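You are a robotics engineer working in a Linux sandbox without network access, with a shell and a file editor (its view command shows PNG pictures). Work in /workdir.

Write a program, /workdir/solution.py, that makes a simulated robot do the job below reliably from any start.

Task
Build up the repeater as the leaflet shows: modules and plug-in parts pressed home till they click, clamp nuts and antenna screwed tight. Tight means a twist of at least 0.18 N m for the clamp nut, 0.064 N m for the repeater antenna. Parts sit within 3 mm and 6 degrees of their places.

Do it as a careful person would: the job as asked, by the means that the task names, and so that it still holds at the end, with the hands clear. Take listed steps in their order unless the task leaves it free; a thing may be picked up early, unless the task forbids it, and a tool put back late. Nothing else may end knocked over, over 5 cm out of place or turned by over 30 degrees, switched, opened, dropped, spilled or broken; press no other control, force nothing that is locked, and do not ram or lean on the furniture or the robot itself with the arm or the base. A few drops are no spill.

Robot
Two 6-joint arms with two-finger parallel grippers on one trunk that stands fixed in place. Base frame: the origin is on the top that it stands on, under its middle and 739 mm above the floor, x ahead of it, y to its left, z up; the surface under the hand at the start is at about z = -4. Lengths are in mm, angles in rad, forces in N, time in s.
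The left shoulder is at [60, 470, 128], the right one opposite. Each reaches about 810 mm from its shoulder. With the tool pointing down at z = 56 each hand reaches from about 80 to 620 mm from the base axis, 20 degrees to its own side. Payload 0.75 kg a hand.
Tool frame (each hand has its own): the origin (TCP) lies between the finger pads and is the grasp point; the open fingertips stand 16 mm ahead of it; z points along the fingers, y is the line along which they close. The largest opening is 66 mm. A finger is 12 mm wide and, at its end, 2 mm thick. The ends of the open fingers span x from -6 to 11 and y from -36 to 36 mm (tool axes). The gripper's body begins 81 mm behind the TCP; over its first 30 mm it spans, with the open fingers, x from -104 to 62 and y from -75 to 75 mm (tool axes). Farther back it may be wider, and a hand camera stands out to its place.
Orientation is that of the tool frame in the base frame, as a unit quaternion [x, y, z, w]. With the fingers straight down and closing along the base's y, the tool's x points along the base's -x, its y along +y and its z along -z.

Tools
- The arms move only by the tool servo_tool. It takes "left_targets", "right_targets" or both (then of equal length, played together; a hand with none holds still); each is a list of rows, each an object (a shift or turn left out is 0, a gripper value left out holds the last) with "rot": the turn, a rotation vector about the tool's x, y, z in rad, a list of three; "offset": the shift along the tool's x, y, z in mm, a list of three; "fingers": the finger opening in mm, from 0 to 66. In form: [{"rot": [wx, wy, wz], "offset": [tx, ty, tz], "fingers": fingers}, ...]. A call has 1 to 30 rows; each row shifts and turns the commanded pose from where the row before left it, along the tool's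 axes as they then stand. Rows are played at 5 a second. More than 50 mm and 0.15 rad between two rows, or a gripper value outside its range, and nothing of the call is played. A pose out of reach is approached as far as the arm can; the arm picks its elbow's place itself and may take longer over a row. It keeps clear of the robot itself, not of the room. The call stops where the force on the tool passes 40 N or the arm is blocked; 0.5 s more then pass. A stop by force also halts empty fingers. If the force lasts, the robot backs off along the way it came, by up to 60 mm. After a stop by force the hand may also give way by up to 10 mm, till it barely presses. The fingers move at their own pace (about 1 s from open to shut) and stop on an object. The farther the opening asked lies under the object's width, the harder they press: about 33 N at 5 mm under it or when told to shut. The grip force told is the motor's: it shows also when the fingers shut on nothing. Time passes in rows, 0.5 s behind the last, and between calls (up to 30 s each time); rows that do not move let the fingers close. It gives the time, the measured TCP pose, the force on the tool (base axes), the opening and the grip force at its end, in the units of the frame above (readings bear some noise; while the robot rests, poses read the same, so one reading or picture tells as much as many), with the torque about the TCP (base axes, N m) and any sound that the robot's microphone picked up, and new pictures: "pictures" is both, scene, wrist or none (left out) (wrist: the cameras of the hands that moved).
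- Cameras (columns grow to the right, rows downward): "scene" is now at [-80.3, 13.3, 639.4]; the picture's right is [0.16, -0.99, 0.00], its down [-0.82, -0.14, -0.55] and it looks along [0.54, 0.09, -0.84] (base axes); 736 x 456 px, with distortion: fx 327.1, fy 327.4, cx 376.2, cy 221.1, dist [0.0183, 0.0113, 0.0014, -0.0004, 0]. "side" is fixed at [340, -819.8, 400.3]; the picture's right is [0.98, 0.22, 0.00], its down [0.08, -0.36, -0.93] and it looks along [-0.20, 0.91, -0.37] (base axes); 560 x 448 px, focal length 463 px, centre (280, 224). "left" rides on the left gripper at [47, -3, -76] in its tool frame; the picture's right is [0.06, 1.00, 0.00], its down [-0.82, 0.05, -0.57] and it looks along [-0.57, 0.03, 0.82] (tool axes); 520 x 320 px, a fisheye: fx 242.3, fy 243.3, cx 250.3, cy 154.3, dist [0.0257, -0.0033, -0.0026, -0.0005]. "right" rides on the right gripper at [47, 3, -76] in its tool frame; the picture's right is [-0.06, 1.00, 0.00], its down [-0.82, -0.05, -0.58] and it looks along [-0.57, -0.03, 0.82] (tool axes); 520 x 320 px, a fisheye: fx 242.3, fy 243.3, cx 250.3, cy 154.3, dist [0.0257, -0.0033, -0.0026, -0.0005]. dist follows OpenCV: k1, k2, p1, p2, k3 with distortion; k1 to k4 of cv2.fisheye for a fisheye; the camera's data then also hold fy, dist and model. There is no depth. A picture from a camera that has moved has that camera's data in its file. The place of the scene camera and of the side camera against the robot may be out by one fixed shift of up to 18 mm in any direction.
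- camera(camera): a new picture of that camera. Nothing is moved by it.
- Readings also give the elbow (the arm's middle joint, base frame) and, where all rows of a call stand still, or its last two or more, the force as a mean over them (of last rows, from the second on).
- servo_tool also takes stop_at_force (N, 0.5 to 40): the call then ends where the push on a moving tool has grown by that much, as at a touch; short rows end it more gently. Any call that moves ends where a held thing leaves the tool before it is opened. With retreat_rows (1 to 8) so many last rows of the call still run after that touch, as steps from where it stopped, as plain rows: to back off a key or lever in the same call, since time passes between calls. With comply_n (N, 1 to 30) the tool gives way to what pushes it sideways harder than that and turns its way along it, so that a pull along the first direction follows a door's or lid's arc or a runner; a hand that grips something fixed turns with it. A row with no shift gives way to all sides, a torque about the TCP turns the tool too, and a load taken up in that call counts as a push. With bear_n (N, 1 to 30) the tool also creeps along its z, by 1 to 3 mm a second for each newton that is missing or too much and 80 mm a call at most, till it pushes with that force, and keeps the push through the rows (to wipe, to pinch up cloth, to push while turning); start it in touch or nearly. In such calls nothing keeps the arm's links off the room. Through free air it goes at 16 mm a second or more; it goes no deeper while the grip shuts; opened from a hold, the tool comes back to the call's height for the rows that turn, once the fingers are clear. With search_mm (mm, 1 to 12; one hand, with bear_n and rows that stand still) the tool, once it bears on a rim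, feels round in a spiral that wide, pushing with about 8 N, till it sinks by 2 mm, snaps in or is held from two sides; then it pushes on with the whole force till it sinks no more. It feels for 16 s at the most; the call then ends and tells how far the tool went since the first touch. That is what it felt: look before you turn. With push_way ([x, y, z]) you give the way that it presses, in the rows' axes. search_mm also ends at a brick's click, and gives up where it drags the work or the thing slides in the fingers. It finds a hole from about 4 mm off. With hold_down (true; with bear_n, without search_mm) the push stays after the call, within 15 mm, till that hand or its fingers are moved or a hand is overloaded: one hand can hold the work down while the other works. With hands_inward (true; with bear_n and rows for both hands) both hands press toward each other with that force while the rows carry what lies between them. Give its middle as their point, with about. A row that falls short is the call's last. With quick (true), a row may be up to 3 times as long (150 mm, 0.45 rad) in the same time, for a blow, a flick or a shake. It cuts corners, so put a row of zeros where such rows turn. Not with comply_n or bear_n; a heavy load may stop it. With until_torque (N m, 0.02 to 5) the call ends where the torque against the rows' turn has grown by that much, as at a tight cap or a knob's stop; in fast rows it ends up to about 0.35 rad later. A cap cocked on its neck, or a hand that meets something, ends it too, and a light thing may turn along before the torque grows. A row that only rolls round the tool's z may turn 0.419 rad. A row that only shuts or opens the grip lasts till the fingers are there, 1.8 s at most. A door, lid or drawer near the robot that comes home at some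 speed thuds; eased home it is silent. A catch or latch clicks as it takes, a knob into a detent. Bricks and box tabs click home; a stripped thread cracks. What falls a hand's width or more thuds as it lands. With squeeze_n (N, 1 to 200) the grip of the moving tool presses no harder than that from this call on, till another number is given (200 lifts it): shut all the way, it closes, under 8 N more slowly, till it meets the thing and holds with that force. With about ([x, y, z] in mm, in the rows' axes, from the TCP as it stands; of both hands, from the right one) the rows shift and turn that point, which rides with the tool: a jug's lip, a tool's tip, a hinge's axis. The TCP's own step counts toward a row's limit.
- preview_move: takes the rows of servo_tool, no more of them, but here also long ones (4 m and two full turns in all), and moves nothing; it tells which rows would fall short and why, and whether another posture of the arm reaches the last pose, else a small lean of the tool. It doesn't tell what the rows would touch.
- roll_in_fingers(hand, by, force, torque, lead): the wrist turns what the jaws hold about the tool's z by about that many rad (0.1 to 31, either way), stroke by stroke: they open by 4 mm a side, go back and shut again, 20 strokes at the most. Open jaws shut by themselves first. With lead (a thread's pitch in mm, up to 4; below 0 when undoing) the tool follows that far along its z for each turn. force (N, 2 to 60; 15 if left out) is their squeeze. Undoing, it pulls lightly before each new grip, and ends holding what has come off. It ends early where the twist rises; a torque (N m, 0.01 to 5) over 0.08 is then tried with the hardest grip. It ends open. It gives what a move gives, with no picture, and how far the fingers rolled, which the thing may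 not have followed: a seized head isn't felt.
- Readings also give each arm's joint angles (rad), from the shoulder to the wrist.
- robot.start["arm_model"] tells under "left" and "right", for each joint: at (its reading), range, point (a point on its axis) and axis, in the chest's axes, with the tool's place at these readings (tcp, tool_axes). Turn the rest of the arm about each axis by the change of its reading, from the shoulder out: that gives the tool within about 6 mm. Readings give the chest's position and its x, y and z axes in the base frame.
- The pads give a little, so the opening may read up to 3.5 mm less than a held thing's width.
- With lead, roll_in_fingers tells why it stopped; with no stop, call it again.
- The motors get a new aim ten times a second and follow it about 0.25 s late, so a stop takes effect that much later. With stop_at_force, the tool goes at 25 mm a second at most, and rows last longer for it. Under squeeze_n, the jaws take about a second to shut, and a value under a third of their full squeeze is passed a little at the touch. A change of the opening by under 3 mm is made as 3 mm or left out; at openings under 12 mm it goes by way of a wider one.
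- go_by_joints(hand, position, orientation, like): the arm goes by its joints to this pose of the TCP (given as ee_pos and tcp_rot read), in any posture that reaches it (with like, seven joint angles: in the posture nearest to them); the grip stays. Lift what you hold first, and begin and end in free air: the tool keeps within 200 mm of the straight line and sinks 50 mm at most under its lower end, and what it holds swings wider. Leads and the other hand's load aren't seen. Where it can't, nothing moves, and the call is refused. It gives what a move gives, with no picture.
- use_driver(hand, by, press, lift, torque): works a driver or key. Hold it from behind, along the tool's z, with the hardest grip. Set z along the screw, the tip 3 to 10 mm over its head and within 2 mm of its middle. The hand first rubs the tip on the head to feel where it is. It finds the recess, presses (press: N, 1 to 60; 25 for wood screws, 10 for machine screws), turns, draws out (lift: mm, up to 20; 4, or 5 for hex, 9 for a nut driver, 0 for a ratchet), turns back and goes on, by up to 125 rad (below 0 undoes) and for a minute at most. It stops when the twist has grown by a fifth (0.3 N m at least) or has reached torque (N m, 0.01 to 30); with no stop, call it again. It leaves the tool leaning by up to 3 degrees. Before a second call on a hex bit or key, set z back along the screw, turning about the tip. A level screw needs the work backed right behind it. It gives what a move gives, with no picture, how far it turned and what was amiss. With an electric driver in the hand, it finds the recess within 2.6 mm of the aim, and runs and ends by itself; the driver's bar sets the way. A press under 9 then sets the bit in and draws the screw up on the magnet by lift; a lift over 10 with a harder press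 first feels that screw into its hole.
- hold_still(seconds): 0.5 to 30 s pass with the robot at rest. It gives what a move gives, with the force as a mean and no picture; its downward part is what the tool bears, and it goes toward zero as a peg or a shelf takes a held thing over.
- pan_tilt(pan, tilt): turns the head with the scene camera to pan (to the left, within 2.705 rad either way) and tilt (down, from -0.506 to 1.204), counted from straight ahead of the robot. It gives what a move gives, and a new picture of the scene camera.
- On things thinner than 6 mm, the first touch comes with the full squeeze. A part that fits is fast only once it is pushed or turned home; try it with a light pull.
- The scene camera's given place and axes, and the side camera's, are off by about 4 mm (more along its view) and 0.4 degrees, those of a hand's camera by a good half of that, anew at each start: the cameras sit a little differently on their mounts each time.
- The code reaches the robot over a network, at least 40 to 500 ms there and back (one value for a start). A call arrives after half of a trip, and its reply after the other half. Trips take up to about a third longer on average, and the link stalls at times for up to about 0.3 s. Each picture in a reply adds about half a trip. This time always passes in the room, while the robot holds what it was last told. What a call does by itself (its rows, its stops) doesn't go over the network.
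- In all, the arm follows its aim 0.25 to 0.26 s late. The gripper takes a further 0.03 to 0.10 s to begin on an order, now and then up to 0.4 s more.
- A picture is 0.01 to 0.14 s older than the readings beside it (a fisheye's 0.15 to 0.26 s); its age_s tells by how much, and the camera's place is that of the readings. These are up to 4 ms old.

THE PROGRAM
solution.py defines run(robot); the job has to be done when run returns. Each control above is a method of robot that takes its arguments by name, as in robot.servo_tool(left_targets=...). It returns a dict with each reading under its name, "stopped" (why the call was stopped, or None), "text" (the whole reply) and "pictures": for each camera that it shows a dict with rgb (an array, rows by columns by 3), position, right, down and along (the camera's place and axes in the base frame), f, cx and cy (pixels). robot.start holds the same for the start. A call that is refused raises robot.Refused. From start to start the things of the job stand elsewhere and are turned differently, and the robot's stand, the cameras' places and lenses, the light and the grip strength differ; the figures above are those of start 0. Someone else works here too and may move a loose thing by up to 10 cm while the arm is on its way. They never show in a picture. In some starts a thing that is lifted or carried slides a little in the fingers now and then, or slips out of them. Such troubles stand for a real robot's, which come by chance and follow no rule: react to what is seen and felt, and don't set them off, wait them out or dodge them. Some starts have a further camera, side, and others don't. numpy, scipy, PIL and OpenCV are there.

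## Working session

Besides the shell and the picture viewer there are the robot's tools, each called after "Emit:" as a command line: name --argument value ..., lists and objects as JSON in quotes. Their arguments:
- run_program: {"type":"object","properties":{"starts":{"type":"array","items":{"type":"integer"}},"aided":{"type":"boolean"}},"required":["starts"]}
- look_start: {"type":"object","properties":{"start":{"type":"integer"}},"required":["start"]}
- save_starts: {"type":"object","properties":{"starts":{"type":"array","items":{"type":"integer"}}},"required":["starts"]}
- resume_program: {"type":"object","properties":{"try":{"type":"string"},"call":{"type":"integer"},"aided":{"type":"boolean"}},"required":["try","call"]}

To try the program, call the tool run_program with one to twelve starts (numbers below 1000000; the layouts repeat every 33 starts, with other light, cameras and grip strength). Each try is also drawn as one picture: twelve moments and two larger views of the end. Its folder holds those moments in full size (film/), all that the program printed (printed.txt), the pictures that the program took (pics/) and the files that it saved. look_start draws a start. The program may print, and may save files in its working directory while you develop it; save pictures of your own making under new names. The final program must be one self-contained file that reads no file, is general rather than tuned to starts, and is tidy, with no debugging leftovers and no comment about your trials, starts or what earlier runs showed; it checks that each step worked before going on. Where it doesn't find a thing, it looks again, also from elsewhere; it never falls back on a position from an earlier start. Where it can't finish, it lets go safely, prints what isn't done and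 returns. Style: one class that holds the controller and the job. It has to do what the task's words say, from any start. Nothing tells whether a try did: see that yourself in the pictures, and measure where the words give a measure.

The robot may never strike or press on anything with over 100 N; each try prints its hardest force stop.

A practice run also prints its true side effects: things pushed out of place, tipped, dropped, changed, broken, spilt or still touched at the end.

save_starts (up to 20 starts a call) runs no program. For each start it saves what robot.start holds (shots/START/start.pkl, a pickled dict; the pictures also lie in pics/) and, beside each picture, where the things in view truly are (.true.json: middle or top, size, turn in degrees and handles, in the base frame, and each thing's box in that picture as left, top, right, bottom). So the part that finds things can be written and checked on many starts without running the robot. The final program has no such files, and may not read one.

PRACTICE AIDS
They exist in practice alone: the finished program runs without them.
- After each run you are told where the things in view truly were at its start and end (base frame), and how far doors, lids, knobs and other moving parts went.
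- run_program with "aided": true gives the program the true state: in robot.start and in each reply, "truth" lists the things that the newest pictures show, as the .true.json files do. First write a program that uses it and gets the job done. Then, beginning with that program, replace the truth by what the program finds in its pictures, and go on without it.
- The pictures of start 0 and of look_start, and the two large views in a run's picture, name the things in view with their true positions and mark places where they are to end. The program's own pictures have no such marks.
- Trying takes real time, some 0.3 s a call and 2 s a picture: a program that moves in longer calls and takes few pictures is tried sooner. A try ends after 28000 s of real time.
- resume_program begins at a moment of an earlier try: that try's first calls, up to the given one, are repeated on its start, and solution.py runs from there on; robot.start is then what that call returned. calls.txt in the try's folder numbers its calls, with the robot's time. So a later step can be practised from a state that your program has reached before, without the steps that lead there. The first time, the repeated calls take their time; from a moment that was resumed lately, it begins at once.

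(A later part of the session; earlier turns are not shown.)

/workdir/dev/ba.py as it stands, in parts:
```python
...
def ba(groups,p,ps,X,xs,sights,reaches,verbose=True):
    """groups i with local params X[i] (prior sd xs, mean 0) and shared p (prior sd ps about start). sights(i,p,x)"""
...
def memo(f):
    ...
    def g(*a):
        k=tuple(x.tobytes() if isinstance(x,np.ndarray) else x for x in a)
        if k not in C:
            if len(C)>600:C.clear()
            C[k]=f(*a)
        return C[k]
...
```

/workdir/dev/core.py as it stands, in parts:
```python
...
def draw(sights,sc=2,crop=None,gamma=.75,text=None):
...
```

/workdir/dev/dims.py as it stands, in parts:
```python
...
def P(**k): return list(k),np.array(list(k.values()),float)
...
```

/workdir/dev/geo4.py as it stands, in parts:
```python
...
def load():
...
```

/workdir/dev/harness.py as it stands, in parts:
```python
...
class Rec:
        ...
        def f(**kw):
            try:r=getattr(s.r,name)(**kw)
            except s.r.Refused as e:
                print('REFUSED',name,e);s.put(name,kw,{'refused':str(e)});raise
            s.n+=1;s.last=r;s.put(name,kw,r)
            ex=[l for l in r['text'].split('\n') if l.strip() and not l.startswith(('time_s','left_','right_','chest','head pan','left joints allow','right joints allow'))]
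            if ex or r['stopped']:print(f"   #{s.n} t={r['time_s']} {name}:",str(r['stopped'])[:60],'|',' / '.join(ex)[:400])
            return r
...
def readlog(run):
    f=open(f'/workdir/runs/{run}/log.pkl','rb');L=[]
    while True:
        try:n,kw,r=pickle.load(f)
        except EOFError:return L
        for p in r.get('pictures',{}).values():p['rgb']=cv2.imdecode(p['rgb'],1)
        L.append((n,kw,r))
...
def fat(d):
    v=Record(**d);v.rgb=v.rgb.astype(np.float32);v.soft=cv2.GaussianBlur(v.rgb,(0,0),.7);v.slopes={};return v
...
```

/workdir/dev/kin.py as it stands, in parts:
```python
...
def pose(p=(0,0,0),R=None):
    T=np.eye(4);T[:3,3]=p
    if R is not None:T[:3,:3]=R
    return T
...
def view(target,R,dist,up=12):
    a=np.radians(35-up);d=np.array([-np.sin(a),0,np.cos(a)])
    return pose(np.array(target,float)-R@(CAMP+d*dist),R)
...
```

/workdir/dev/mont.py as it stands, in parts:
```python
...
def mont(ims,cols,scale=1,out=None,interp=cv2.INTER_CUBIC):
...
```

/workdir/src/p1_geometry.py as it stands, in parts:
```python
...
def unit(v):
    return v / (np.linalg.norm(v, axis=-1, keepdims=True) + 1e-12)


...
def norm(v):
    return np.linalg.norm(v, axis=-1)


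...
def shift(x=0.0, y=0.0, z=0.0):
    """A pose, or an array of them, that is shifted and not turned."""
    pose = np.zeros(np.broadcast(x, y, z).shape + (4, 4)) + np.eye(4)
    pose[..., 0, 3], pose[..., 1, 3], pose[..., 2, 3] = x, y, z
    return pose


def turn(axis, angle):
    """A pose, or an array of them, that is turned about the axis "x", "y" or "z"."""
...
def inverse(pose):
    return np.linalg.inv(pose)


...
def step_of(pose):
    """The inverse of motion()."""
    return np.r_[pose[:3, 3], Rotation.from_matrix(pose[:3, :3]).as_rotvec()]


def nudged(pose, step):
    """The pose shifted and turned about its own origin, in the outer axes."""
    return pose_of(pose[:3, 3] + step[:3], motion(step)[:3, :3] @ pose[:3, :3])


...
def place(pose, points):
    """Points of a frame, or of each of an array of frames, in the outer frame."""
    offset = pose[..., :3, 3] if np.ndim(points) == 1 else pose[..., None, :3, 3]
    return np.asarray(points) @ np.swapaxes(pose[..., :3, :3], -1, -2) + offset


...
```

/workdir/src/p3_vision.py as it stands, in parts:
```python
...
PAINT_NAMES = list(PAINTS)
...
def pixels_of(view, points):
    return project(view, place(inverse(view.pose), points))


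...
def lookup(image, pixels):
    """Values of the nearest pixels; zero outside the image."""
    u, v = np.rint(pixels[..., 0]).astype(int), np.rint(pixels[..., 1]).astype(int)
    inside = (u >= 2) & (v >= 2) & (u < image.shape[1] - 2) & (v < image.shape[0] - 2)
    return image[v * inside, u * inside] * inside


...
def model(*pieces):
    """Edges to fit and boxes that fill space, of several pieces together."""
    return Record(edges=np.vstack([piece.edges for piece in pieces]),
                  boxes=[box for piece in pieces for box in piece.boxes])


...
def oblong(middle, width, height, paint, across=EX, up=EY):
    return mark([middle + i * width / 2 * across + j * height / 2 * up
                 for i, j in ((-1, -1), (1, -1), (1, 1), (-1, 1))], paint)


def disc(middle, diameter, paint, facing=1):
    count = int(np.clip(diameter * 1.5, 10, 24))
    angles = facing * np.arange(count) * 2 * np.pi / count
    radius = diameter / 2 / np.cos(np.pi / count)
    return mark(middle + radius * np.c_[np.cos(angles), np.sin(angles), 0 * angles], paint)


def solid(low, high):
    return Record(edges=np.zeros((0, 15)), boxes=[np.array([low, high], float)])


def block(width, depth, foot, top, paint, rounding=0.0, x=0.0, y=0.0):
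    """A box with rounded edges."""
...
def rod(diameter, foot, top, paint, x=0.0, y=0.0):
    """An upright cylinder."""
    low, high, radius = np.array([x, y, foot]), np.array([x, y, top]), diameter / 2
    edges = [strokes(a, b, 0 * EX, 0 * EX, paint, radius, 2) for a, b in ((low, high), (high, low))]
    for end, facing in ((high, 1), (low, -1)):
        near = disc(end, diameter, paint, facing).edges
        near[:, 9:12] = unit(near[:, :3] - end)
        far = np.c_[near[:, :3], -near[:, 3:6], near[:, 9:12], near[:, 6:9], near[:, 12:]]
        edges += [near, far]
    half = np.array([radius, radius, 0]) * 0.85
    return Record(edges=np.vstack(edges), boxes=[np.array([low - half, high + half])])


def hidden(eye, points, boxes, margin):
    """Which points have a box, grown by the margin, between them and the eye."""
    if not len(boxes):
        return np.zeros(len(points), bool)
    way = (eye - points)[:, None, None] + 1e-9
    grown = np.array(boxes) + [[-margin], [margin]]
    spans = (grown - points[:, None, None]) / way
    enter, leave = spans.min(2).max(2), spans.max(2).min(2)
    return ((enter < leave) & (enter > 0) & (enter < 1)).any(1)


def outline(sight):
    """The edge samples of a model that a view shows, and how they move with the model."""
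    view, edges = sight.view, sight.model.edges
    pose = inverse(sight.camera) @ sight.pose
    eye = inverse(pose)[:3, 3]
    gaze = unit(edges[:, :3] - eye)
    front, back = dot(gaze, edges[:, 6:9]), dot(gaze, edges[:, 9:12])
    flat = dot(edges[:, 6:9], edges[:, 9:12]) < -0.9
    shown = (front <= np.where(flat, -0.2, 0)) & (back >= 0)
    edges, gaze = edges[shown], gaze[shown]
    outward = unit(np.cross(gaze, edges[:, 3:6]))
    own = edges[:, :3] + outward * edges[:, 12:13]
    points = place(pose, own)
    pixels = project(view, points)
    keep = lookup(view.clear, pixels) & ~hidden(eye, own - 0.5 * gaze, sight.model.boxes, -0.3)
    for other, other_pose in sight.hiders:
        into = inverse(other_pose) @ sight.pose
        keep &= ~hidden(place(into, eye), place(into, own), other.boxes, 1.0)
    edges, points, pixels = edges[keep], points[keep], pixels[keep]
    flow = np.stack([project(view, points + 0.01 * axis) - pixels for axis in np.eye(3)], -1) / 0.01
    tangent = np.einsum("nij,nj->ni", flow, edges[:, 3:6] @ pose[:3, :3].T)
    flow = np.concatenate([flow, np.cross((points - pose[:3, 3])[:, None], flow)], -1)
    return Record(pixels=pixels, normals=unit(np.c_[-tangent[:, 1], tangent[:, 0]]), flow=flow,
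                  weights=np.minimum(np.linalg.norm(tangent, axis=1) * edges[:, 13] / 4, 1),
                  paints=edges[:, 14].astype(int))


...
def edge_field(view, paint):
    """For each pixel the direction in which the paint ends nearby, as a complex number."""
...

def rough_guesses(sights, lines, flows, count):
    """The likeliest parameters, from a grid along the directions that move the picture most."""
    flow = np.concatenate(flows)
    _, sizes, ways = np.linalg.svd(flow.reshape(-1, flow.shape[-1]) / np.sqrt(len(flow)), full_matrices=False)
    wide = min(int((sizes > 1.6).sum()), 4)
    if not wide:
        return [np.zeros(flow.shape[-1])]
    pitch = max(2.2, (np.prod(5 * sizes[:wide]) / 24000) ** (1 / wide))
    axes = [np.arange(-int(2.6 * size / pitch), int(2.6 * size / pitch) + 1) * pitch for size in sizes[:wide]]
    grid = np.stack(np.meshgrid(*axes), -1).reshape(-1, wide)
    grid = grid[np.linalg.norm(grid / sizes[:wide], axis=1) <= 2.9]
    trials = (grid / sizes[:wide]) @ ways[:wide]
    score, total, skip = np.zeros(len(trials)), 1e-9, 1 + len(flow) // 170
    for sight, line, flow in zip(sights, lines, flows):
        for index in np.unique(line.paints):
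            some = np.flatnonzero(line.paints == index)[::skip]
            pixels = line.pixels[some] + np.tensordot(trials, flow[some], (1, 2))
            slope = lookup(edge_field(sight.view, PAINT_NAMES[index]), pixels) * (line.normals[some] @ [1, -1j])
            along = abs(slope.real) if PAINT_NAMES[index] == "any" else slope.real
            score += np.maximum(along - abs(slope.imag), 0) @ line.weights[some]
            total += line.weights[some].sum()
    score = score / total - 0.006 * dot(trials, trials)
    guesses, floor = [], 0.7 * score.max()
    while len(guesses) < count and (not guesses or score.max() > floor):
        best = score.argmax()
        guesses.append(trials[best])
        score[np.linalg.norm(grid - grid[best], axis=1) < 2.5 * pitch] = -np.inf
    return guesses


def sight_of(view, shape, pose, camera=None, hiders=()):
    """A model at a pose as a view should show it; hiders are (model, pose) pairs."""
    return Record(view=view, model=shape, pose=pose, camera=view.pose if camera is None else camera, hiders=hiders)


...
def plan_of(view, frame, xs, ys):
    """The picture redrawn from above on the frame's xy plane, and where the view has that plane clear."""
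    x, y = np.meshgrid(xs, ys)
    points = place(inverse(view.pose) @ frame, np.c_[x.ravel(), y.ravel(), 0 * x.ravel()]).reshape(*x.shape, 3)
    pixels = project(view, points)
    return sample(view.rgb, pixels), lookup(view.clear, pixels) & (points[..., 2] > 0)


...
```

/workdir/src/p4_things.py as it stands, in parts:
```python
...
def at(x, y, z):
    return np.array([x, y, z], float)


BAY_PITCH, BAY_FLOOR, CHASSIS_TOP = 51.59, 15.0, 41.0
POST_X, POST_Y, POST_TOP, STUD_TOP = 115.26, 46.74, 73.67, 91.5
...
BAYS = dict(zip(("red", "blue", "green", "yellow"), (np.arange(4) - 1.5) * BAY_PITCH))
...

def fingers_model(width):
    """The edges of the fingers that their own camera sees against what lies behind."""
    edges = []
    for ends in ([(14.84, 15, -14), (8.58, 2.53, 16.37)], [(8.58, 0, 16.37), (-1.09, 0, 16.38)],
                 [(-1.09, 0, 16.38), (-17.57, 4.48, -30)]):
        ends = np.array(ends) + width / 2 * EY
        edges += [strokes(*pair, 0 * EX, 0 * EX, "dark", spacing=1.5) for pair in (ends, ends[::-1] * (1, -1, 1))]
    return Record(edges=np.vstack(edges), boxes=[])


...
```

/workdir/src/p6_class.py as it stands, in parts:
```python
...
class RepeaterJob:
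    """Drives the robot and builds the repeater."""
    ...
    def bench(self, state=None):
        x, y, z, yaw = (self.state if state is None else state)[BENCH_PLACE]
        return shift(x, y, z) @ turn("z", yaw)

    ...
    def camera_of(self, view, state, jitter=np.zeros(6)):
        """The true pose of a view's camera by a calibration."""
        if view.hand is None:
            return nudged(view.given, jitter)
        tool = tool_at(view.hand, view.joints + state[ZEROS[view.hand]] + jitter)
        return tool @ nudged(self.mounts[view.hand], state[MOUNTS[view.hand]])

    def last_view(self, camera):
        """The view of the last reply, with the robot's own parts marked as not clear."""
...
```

```bash
cd /workdir && python - <<'EOF'
s=open('src/p4_things.py').read()
a=s.index('BAY_PITCH,');b=s.index('def fingers_model')
s=s[:a]+'''BAYS = {"red": -78, "blue": -26, "green": 26, "yellow": 78}
BAY_FLOOR, CHASSIS_TOP, MODULE_TOP, STUD_TOP = 12.0, 40.0, 72.0, 91.0
POST_X, POST_Y = 116.0, 46.0
SOCKET = at(117.8, -50.1, 50.5)
TRAY_AT = at(300, 10, 18)


def chassis_model():
    pieces = [solid((-136, y - 7, 0), (136, y + 7, CHASSIS_TOP - 0.6)) for y in (-68.5, 67.5)]
    ribs = np.r_[-136, np.add.outer(list(BAYS.values()), (-16.8, 16.8)).ravel(), 136]
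    pieces += [solid((a, -75, 0), (b, 75, CHASSIS_TOP - 0.6)) for a, b in ribs.reshape(-1, 2)]
    for paint, x in BAYS.items():
        pieces += [oblong(at(x, -0.9, CHASSIS_TOP - 0.5), 33.7, 122.1, "dark"), oblong(at(x, 0, 13), 8.5, 60.5, "light"),
                   oblong(at(x, -75.6, 32.5), 32.4, 9.1, paint, up=EZ)]
    for x in (-POST_X, POST_X):
        pieces += [disc(at(x, POST_Y, MODULE_TOP + 0.3), 14.1, "light"),
                   solid((x - 6, POST_Y - 6, 0), (x + 6, POST_Y + 6, MODULE_TOP)),
                   solid((x - 2.3, POST_Y - 2.3, 0), (x + 2.3, POST_Y + 2.3, STUD_TOP))]
    return model(*pieces, disc(SOCKET, 18.2, "light"), solid(SOCKET - (8, 8, 12), SOCKET + (8, 8, 0)),
                 solid(SOCKET - (2.5, 2.5, 0), SOCKET + (2.5, 2.5, 9)))


def tray_model():
    pieces = [oblong(TRAY_AT, 240, 209.8, "light"), solid(TRAY_AT - (120, 105, 18), TRAY_AT + (120, 105, 0))]
    pieces += [disc(TRAY_AT + (x + dx, -80.1, 0), 6.7, "dark") for x in (-90, -30, 30) for dx in (-17, 17)]
    pieces += [oblong(TRAY_AT + (x, -27, 0), 14.1, 7, "dark") for x in (-90, -30, 30, 90)]
    return model(*pieces, *(oblong(TRAY_AT + (x, 26, 0), 22.2, 5, "dark") for x in (-90, -30)))


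'''+s[b:]
open('src/p4_things.py','w').write(s)
EOF
cd dev && cat > dims3.py <<'EOF'
from dims import *
ST=pickle.load(open('states.pkl','rb'));W={}
for s in (9,0,8,3):
    st,db,mo,V,tr=pickle.load(open(f'../runs/007_start{s}/views.pkl','rb'));st=ST[s].copy();st[26]+=2
    j=RepeaterJob(Record(start=None));j.state,j.mounts=st,mo
    for t,v in V[1:]:v['pose']=j.camera_of(Record(**v),st)
    W[s]=(j,V[1:],{t['name']:t for t in tr})
def views(s,p,dmax=330):
    o=[]
    for t,d in W[s][1]:
        v=Record(**d);dd=norm(v.pose[:3,3]-p)
        if dd<dmax and lookup(v.clear,pixels_of(v,p+np.array([[0,0,0],[12,0,0],[-12,0,0],[0,12,0],[0,-12,0.]]))).all():o.append((dd,d))
    return [fat(d) for _,d in sorted(o,key=lambda a:a[0])[:5]]
ims=[]
def do(f,NP,items,sp,sc):
    N,p=NP;f=memo(f);g=[];X=[]
    for s,T,zc in items:
        vs=views(s,T[:3,3]+zc*EZ);r=fit(lambda x:[sight_of(v,f(p),nudged(T,x)) for v in vs],sp);g.append((vs,T));X.append(r.x)
    S=lambda i,p,x:[sight_of(v,f(p),nudged(g[i][1],x)) for v in g[i][0]]
    p,sd,X,sh=ba(range(len(g)),p,3.,X,sp,S,[6,4,3,2.5],False);print(','.join(f'{n}={v:.2f}' for n,v in zip(N,p)),np.array(sh))
    for i,(s,T,_) in enumerate(items):print('   ',step_of(inverse(W[s][0].bench())@nudged(T,X[i]))*U,len(g[i][0]))
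    for i in (0,1):ims.extend(draw([a],sc,390) for a in S(i,p,X[i])[:2])
def tp(s,n,z):
    t=W[s][2][n];return shift(*t['centre'][:2],W[s][0].state[26]+z)@turn('z',t['yaw']*DEG)
e=1e-4
do(lambda p:model(disc(at(0,0,p[1]),p[0],'light'),disc(at(0,0,p[1]),p[2],'dark')),P(d=24,h=12,hole=6),[(0,W[0][0].bench()@shift(192,-187),12),(9,W[9][0].bench()@shift(343,138),12),(3,W[3][0].bench()@shift(228,-136),12),(8,W[8][0].bench()@shift(332,172),12)],[7,7,e,e,e,e],6)
do(lambda p:rod(p[0],0,p[1],'dark'),P(d=20,h=18),[(s,tp(s,'squelch knob',0),9) for s in W],[5,5,e,e,e,e],5)
do(lambda p:block(p[0],p[1],p[4],p[2],'red',p[3]),P(w=18,d=9,h=34,r=2,foot=0),[(s,W[s][0].bench()@shift(390,-70,18),17) for s in W],[2,2,e,.03,.03,.03],4)
do(lambda p:model(rod(p[0],0,p[3],'dark'),rod(p[1],p[3],p[2],'dark')),P(d=14,d2=12,h=80,h1=14),[(s,W[s][0].bench()@shift(390,89,18),40) for s in W],[2,2,e,.05,.05,e],2.5)
do(lambda p:model(oblong(at(0,0,p[2]),p[0],p[1],'light'),*[disc(at(s*p[3],0,p[2]),p[4],'dark') for s in (-1,1)]),P(l=256,w=16,h=10,x=116,d=7),[(s,tp(s,'clamp bar',12),10) for s in W],[5,5,e,e,e,.03],1.2)
mont(ims,4,.8,'../v/a.png')
EOF
python dims3.py
```

```text
d=24.81,h=13.62,hole=6.04 [0.89 0.86 0.91 0.54]
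    [ 194.85 -189.11   -0.     -0.     -0.      0.  ] 2
    [344.25 134.79   0.     0.     0.    -0.  ] 3
    [ 226.59 -140.2     0.     -0.     -0.      0.  ] 5
    [333.35 171.87  -0.     0.    -0.     0.  ] 3
d=18.97,h=17.10 [0.94 0.81 0.77 0.89]
    [ 283.23 -143.23    0.     -0.     -0.    148.23] 5
    [ 160.86 -127.82   -0.      0.     -0.     47.85] 5
    [ 148.69 -111.95    0.     -0.      0.    -88.52] 5
    [437.95  63.03   0.     0.    -0.    26.32] 5
w=17.94,d=9.49,h=34.58,r=2.97,foot=-0.31 [0.94 0.92 0.97 0.85]
    [389.68 -70.07  18.     0.53   0.11   0.14] 5
    [389.75 -69.45  18.     0.6   -0.11   0.17] 5
    [389.51 -70.11  18.     0.16   0.29   0.66] 5
    [389.71 -69.79  18.     0.28  -0.11   0.47] 5
d=16.18,d2=12.32,h=80.66,h1=11.07 [0.64 0.61 0.51 0.57]
    [389.71  89.74  18.     0.61  -0.12   0.  ] 5
    [389.73  89.89  18.     0.54  -0.19   0.  ] 5
    [390.2   89.19  18.     0.28  -0.11   0.  ] 5
    [390.1   89.37  18.     0.59  -0.06   0.  ] 5
l=256.22,w=15.98,h=9.40,x=116.22,d=6.65 [0.94 0.94 0.89 0.98]
    [ -58.43 -134.31   12.      0.     -0.     -0.82] 5
    [  -6.32 -125.49   12.      0.     -0.      4.06] 5
    [ -76.51 -115.61   12.      0.      0.     -2.14] 5
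    [  -7.81 -179.18   12.     -0.     -0.    -12.02] 5
```

View /workdir/v/a.png

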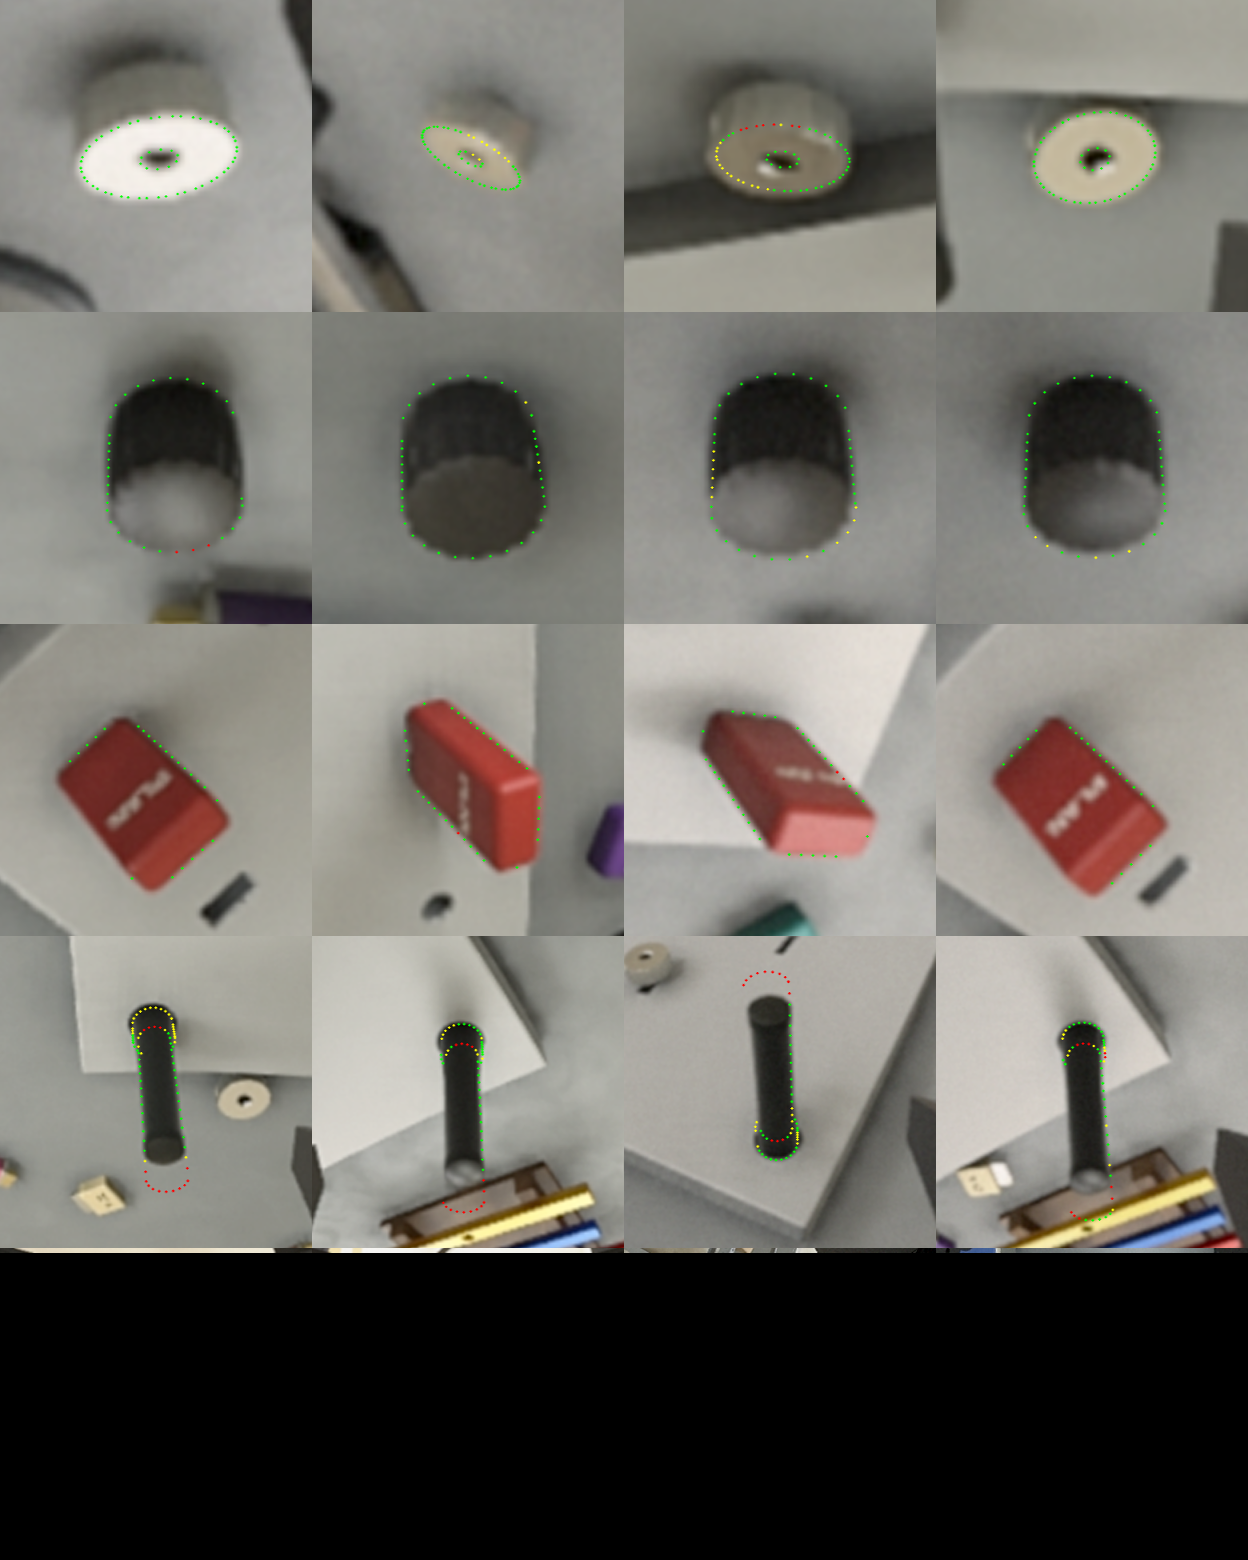

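```bash
cd /workdir && python - <<'EOF'
s=open('src/p3_vision.py').read()
s=s.replace('''def hidden(eye, points, boxes, margin):
    """Which points have a box, grown by the margin, between them and the eye."""
    if not len(boxes):
        return np.zeros(len(points), bool)
    way = (eye - points)[:, None, None] + 1e-9
    grown = np.array(boxes) + [[-margin], [margin]]
    spans = (grown - points[:, None, None]) / way
    enter, leave = spans.min(2).max(2), spans.max(2).min(2)
    return ((enter < leave) & (enter > 0) & (enter < 1)).any(1)
''','''def hidden(eye, points, boxes, margin):
    """Which points have a box, grown by the margin, between them and the eye."""
    if not len(boxes):
        return np.zeros(len(points), bool)
    way = (eye - points)[:, None, None] + 1e-9
    grown = np.array(boxes) + [[-margin], [margin]]
    spans = (grown - points[:, None, None]) / way
    enter, leave = spans.min(2).max(2), spans.max(2).min(2)
    return ((enter < leave) & (enter > 0) & (enter < 1)).any(1)


def unhidden(eye, points, hiders):
    """Which points the eye sees past the (model, pose) hiders."""
    seen = np.ones(len(points), bool)
    for shape, pose in hiders:
        into = inverse(pose)
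        seen &= ~hidden(place(into, eye), place(into, points), shape.boxes, 1.0)
    return seen
''')
s=s.replace('''    keep = lookup(view.clear, pixels) & ~hidden(eye, own - 0.5 * gaze, sight.model.boxes, -0.3)
    for other, other_pose in sight.hiders:
        into = inverse(other_pose) @ sight.pose
        keep &= ~hidden(place(into, eye), place(into, own), other.boxes, 1.0)
''','''    keep = lookup(view.clear, pixels) & ~hidden(eye, own, sight.model.boxes, 0.15)
    keep[keep] = unhidden(sight.camera[:3, 3], place(sight.pose, own[keep]), sight.hiders)
''')
s=s.replace("half = np.array([radius, radius, 0]) * 0.85","half = np.array([radius, radius, 0])")
a=s.index("    score, total, skip = np.zeros(len(trials))");b=s.index("    guesses, floor")
s=s[:a]+'''    score, skip = np.zeros(len(trials)), 1 + len(flow) // 170
    for sight, line, flow in zip(sights, lines, flows):
        score += agreement(sight.view, line, np.tensordot(trials, flow[::skip], (1, 2)), skip)
    score = score / (sum(line.weights.sum() for line in lines) + 1e-9) - 0.006 * dot(trials, trials)
'''+s[b:]
s=s.replace('''def rough_guesses(''','''def agreement(view, line, shifts, skip):
    """How much of an outline lies on edges after each shift of its samples, of which some are skipped."""
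    pixels, normals, weights, paints = (a[::skip] for a in (line.pixels, line.normals, line.weights, line.paints))
    score, pixels = np.zeros(len(shifts)), pixels + shifts
    for index in np.unique(paints):
        some = paints == index
        slope = lookup(edge_field(view, PAINT_NAMES[index]), pixels[:, some]) * (normals[some] @ [1, -1j])
        along = abs(slope.real) if PAINT_NAMES[index] == "any" else slope.real
        score += np.maximum(along - abs(slope.imag), 0) @ weights[some] * skip
    return score


def rough_guesses(''')
open('src/p3_vision.py','w').write(s)
EOF
cat > src/p5_kit.py <<'EOF'


def pinches(frame, width, points, angles, depths, final=True, cost=0.0, tip=FINGER_TIP):
    """Grasps that close along a frame's y, come from its z turned by an angle, and reach a depth past a point.

    Each row holds the tool's pose in the part's frame, the width, a cost and whether the part can be
    seated from it. Earlier points and depths are preferred.
    """
    rows = []
    for (i, point), angle, (k, depth), flip in itertools.product(enumerate(points), angles, enumerate(depths), (0, np.pi)):
        pose = (shift(*point) @ frame @ turn("y", np.pi + angle * DEG) @ turn("z", flip) @ shift(*(depth * EZ - tip)))
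        rows.append(np.r_[pose.ravel(), width, cost + 0.35 * i + 0.3 * k, final])
    return np.array(rows)


ACROSS_X, ACROSS_Y, ACROSS_Z = turn("z", np.pi / 2), np.eye(4), turn("x", np.pi / 2)
UPRIGHT, UPSIDE_DOWN = np.eye(4), turn("x", np.pi)
ON_BACK, ON_FRONT = turn("x", -np.pi / 2), turn("x", np.pi / 2)
ON_LEFT, ON_RIGHT = turn("y", -np.pi / 2), turn("y", np.pi / 2)


def part_of(name, kind, paint, shape, seat, depth, grasps, rests, turns, spots=()):
    """A part of the kit: its seat in the chassis's frame, how deep it goes in, and in how many turns it looks alike."""
    low, high = np.min(shape.boxes, (0, 1)), np.max(shape.boxes, (0, 1))
    corners = np.array(list(itertools.product(*zip(low, high))))
    skin = np.array(list(itertools.product(*(np.linspace(a, b, int((b - a) / 16) + 2) for a, b in zip(low, high)))))
    middle, grasps = (low + high) / 2, np.vstack(grasps)
    return Record(
        name=name, kind=kind, paint=paint, model=shape, seat=shift(*seat), depth=depth, spots=np.reshape(spots, (-1, 7)),
        middle=middle, size=high - low, top=high[2], balls=np.c_[skin, np.zeros(len(skin))],
        rests=[shift(z=-place(rest, corners - middle)[:, 2].min()) @ rest @ shift(*-middle) for rest in rests],
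        twins=turn("z", np.arange(turns) * 2 * np.pi / turns),
        grasps=Record(poses=grasps[:, :16].reshape(-1, 4, 4), widths=grasps[:, 16], costs=grasps[:, 17],
                      final=grasps[:, 18] > 0),
        pose=None, seated=False)


def module(name, paint, slot):
    body = block(32, 119.3, 2.5, 59.9, paint, 0.9)
    body.edges = body.edges[body.edges[:, 8] > -0.5]
    at_foot = body.edges[:, 11] < -0.5
    body.edges[at_foot, 9:12] = -body.edges[at_foot, 6:9]
    body.boxes = solid((-16, -60, 0), (16, 60, 60)).boxes
    pieces = [body, oblong(at(0, 32.7, 60), 24.8, 6.3, "dark")]
    pieces += [oblong(at(16 * side, 0, 30), 70.2, 30.3, "light", side * EY, EZ) for side in (-1, 1)]
    pieces += [disc(at(x, LINK_Y, 60), 5.3, "dark") for x in (-9, 9) if abs(BAYS[paint] + x) < 80]
    pieces += [oblong(at(0, FRONT_Y, 60), *slot, "dark"),
               rod(4.3, 60, 70, "light", y=REAR_Y) if paint == "green" else oblong(at(0, REAR_Y, 60), *slot, "dark")]
    spots = [(x, 60 * side, z, 0, side, 0, side) for x in (-8, -4, 0, 4, 8) for z in (44, 48) for side in (-1, 1)]
    spots += [(x, y, 30 + 30 * side, 0, 0, side, side) for x in (-8, 8) for y in (-38, -25, 0, 25, 42) for side in (-1, 1)]
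    grasps = [pinches(ACROSS_X, 32, [(0, 0, 42), (0, -18, 42), (0, 18, 42)], range(-180, 180, 10), [3]),
              pinches(ACROSS_Z, 60, [(0, -3, 30), (0, -30, 30), (0, 30, 30)], range(0, 360, 10), [3, -4], final=False)]
    return part_of(name, "module", paint, model(*pieces), (BAYS[paint], 0, BAY_FLOOR), CHASSIS_TOP - BAY_FLOOR, grasps,
                   [ON_LEFT, ON_RIGHT, UPRIGHT, ON_BACK, ON_FRONT, UPSIDE_DOWN], 1, spots)


def plug(name, kind, paint, shape, x, y, body, depth):
    """A flat plug-in part; its frame lies under the middle of its body."""
    width, thickness, height = body
    span = height if kind == "link" else height + depth
    grasps = [pinches(ACROSS_X, width, [(0, 0, height - d) for d in (11, 8.5, 6)], np.arange(-135, 136, 7.5), [4, 2, 0]),
              pinches(ACROSS_Y, thickness, [(0, 0, height - 12)], range(-30, 31, 15), [0], cost=0.3),
              pinches(ACROSS_Z, span, [(0, 0, height - span / 2)], range(0, 360, 15), [3, 1], final=False, cost=0.6)]
    return part_of(name, kind, paint, shape, (x, y, MODULE_TOP), depth, grasps, [ON_BACK], 2)


def link(name, paint, x):
    shape = model(block(43.6, 11.8, 0, 19.8, paint, 2.3), *(rod(4.5, -9.7, 0, "gold", x) for x in (-17, 17)))
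    return plug(name, "link", paint, shape, x, LINK_Y, (44, 12, 20), 10)


def fuse(name, y):
    shape = model(block(25.8, 9, 0, 19.9, "beige", 1), block(20.3, 3.7, -8, 1.5, "light", 1.5))
    return plug(name, "fuse", "beige", shape, BAYS["red"], y, (26, 9, 20), 8)


def crystal(name, paint, bay, y):
    flange = [oblong(at(0, 5.5 * side, 1), 20, 2, "light", -side * EX, EZ) for side in (-1, 1)]
    shape = model(block(19, 10, 0.2, 23.7, paint, 2.5), *flange, block(12, 5.3, -8, 1, "gold", 1),
                  solid((-10, -5.5, 0), (10, 5.5, 2)))
    return plug(name, "crystal", paint, shape, BAYS[bay], y, (20, 11, 24), 8)


def plan_key():
    shape = model(block(18, 9.2, 0, 34.2, "red", 2.5), block(12, 5.3, -8, 1, "gold", 1))
    return plug("plan key", "key", "red", shape, BAYS["green"], FRONT_Y, (18, 9, 34), 8)


def knob():
    grasps = [pinches(ACROSS_X, 20, [(0, 0, 9)], np.arange(-180, 180, 7.5), [4, 1])]
    return part_of("squelch knob", "knob", "dark", rod(19.3, 0, 17.6, "dark"), (BAYS["green"], REAR_Y, MODULE_TOP), 10,
                   grasps, [UPRIGHT, ON_BACK], 24)


def nut(name, x):
    shape = model(disc(at(0, 0, 14), 24.9, "light"), disc(at(0, 0, 14), 6, "dark"), solid((-12.5, -12.5, 0), (12.5, 12.5, 14)))
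    grasps = [pinches(ACROSS_X, 25, [(0, 0, 7)], [0], [3.5], tip=FINGER_TIP * EZ),
              pinches(ACROSS_X, 25, [(0, 0, 7)], range(-45, 46, 15), [2], final=False, cost=0.3)]
    return part_of(name, "nut", "light", shape, (x, POST_Y, MODULE_TOP + 10), STUD_TOP - MODULE_TOP - 10, grasps, [UPRIGHT], 24)


def antenna():
    shape = model(rod(12.3, 12, 84, "dark"), rod(15, 0, 12, "dark"))
    grasps = [pinches(ACROSS_X, 12, [(0, 0, 64)], [0], [0], tip=FINGER_TIP * EZ)]
    return part_of("antenna", "antenna", "dark", shape, SOCKET, 9, grasps, [ON_BACK], 24)


def clamp_bar():
    shape = model(oblong(at(0, 0, 10), 256, 16, "light"), solid((-128, -8, 0), (128, 8, 10)),
                  *(disc(at(x, 0, 10), 6.6, "dark") for x in (-POST_X, POST_X)))
    grasps = [pinches(ACROSS_Y, 16, [(0, 0, 5), (-15, 0, 5), (15, 0, 5)], range(-30, 31, 10), [2.5, 1])]
    return part_of("clamp bar", "bar", "light", shape, (0, POST_Y, MODULE_TOP), STUD_TOP - MODULE_TOP, grasps, [UPRIGHT], 2)


LINK_Y, FRONT_Y, REAR_Y = -48, -16, 14


def kit():
    """The parts in the leaflet's order."""
    return [module("power module", "red", (21.4, 4.5)), module("receiver module", "blue", (12.7, 6.1)),
            module("control module", "green", (12.7, 6.1)), module("transmitter module", "yellow", (12.7, 6.1)),
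            clamp_bar(), nut("left clamp nut", -POST_X), nut("right clamp nut", POST_X),
            link("orange link", "orange", -52), link("white link", "light", 0), link("black link", "dark", 52),
            fuse("rear fuse", REAR_Y), fuse("front fuse", FRONT_Y),
            crystal("teal crystal", "teal", "blue", REAR_Y), crystal("purple crystal", "purple", "blue", FRONT_Y),
            crystal("brown crystal", "brown", "yellow", REAR_Y), crystal("pink crystal", "pink", "yellow", FRONT_Y),
            knob(), plan_key(), antenna()]
EOF
cd dev && python - <<'EOF'
from harness import *
t=time.time();K=kit();print(time.time()-t,[len(p.grasps.poses) for p in K])
# leaflet 'from above' and front label rectified
ST=pickle.load(open('states.pkl','rb'));ims=[]
for s in (9,0,8,3):
    st,db,mo,V,tr=pickle.load(open(f'../runs/007_start{s}/views.pkl','rb'));st=ST[s].copy();st[26]+=2
    j=RepeaterJob(Record(start=readlog(f'007_start{s}')[0][2]));j.state,j.mounts=st,mo
    Vs=[fat(v) for t,v in V[1:]]+[j.last_view(h) for h in HANDS]
    F=j.bench()@LEAFLET_AT;best=None
    for v in Vs:
        v.pose=j.camera_of(v,st);im,ok=plan_of(v,F,np.arange(40,220,.25),np.arange(120,-10,-.25));c=place(F,at(135,55,0));d=v.pose[:3,3]-c
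        sc=ok.mean()**3*dot(unit(d),F[:3,2])/norm(d)**2
        if best is None or sc>best[0]:best=(sc,im)
    ims.append(best[1][...,::-1].astype(np.uint8))
mont(ims,2,1,'../v/a.png')
G=pickle.load(open('/tmp/G.pkl','rb'));ims=[]
for s,n,vs,T in G:
    if 'module' in n:
        F=T@shift(0,-60,0)@turn('x',np.pi/2);v=fat(max(vs,key=lambda v:dot(unit(v['pose'][:3,3]-F[:3,3]),F[:3,2])))
        ims.append(plan_of(v,F,np.arange(-19,19,.2),np.arange(65,-5,-.2))[0][...,::-1].astype(np.uint8))
mont(ims[:8],8,1,'../v/b.png')
EOF
```

```text
0.31534671783447266 [648, 648, 648, 648, 84, 16, 16, 772, 772, 772, 772, 772, 772, 772, 772, 772, 192, 772, 2]
```

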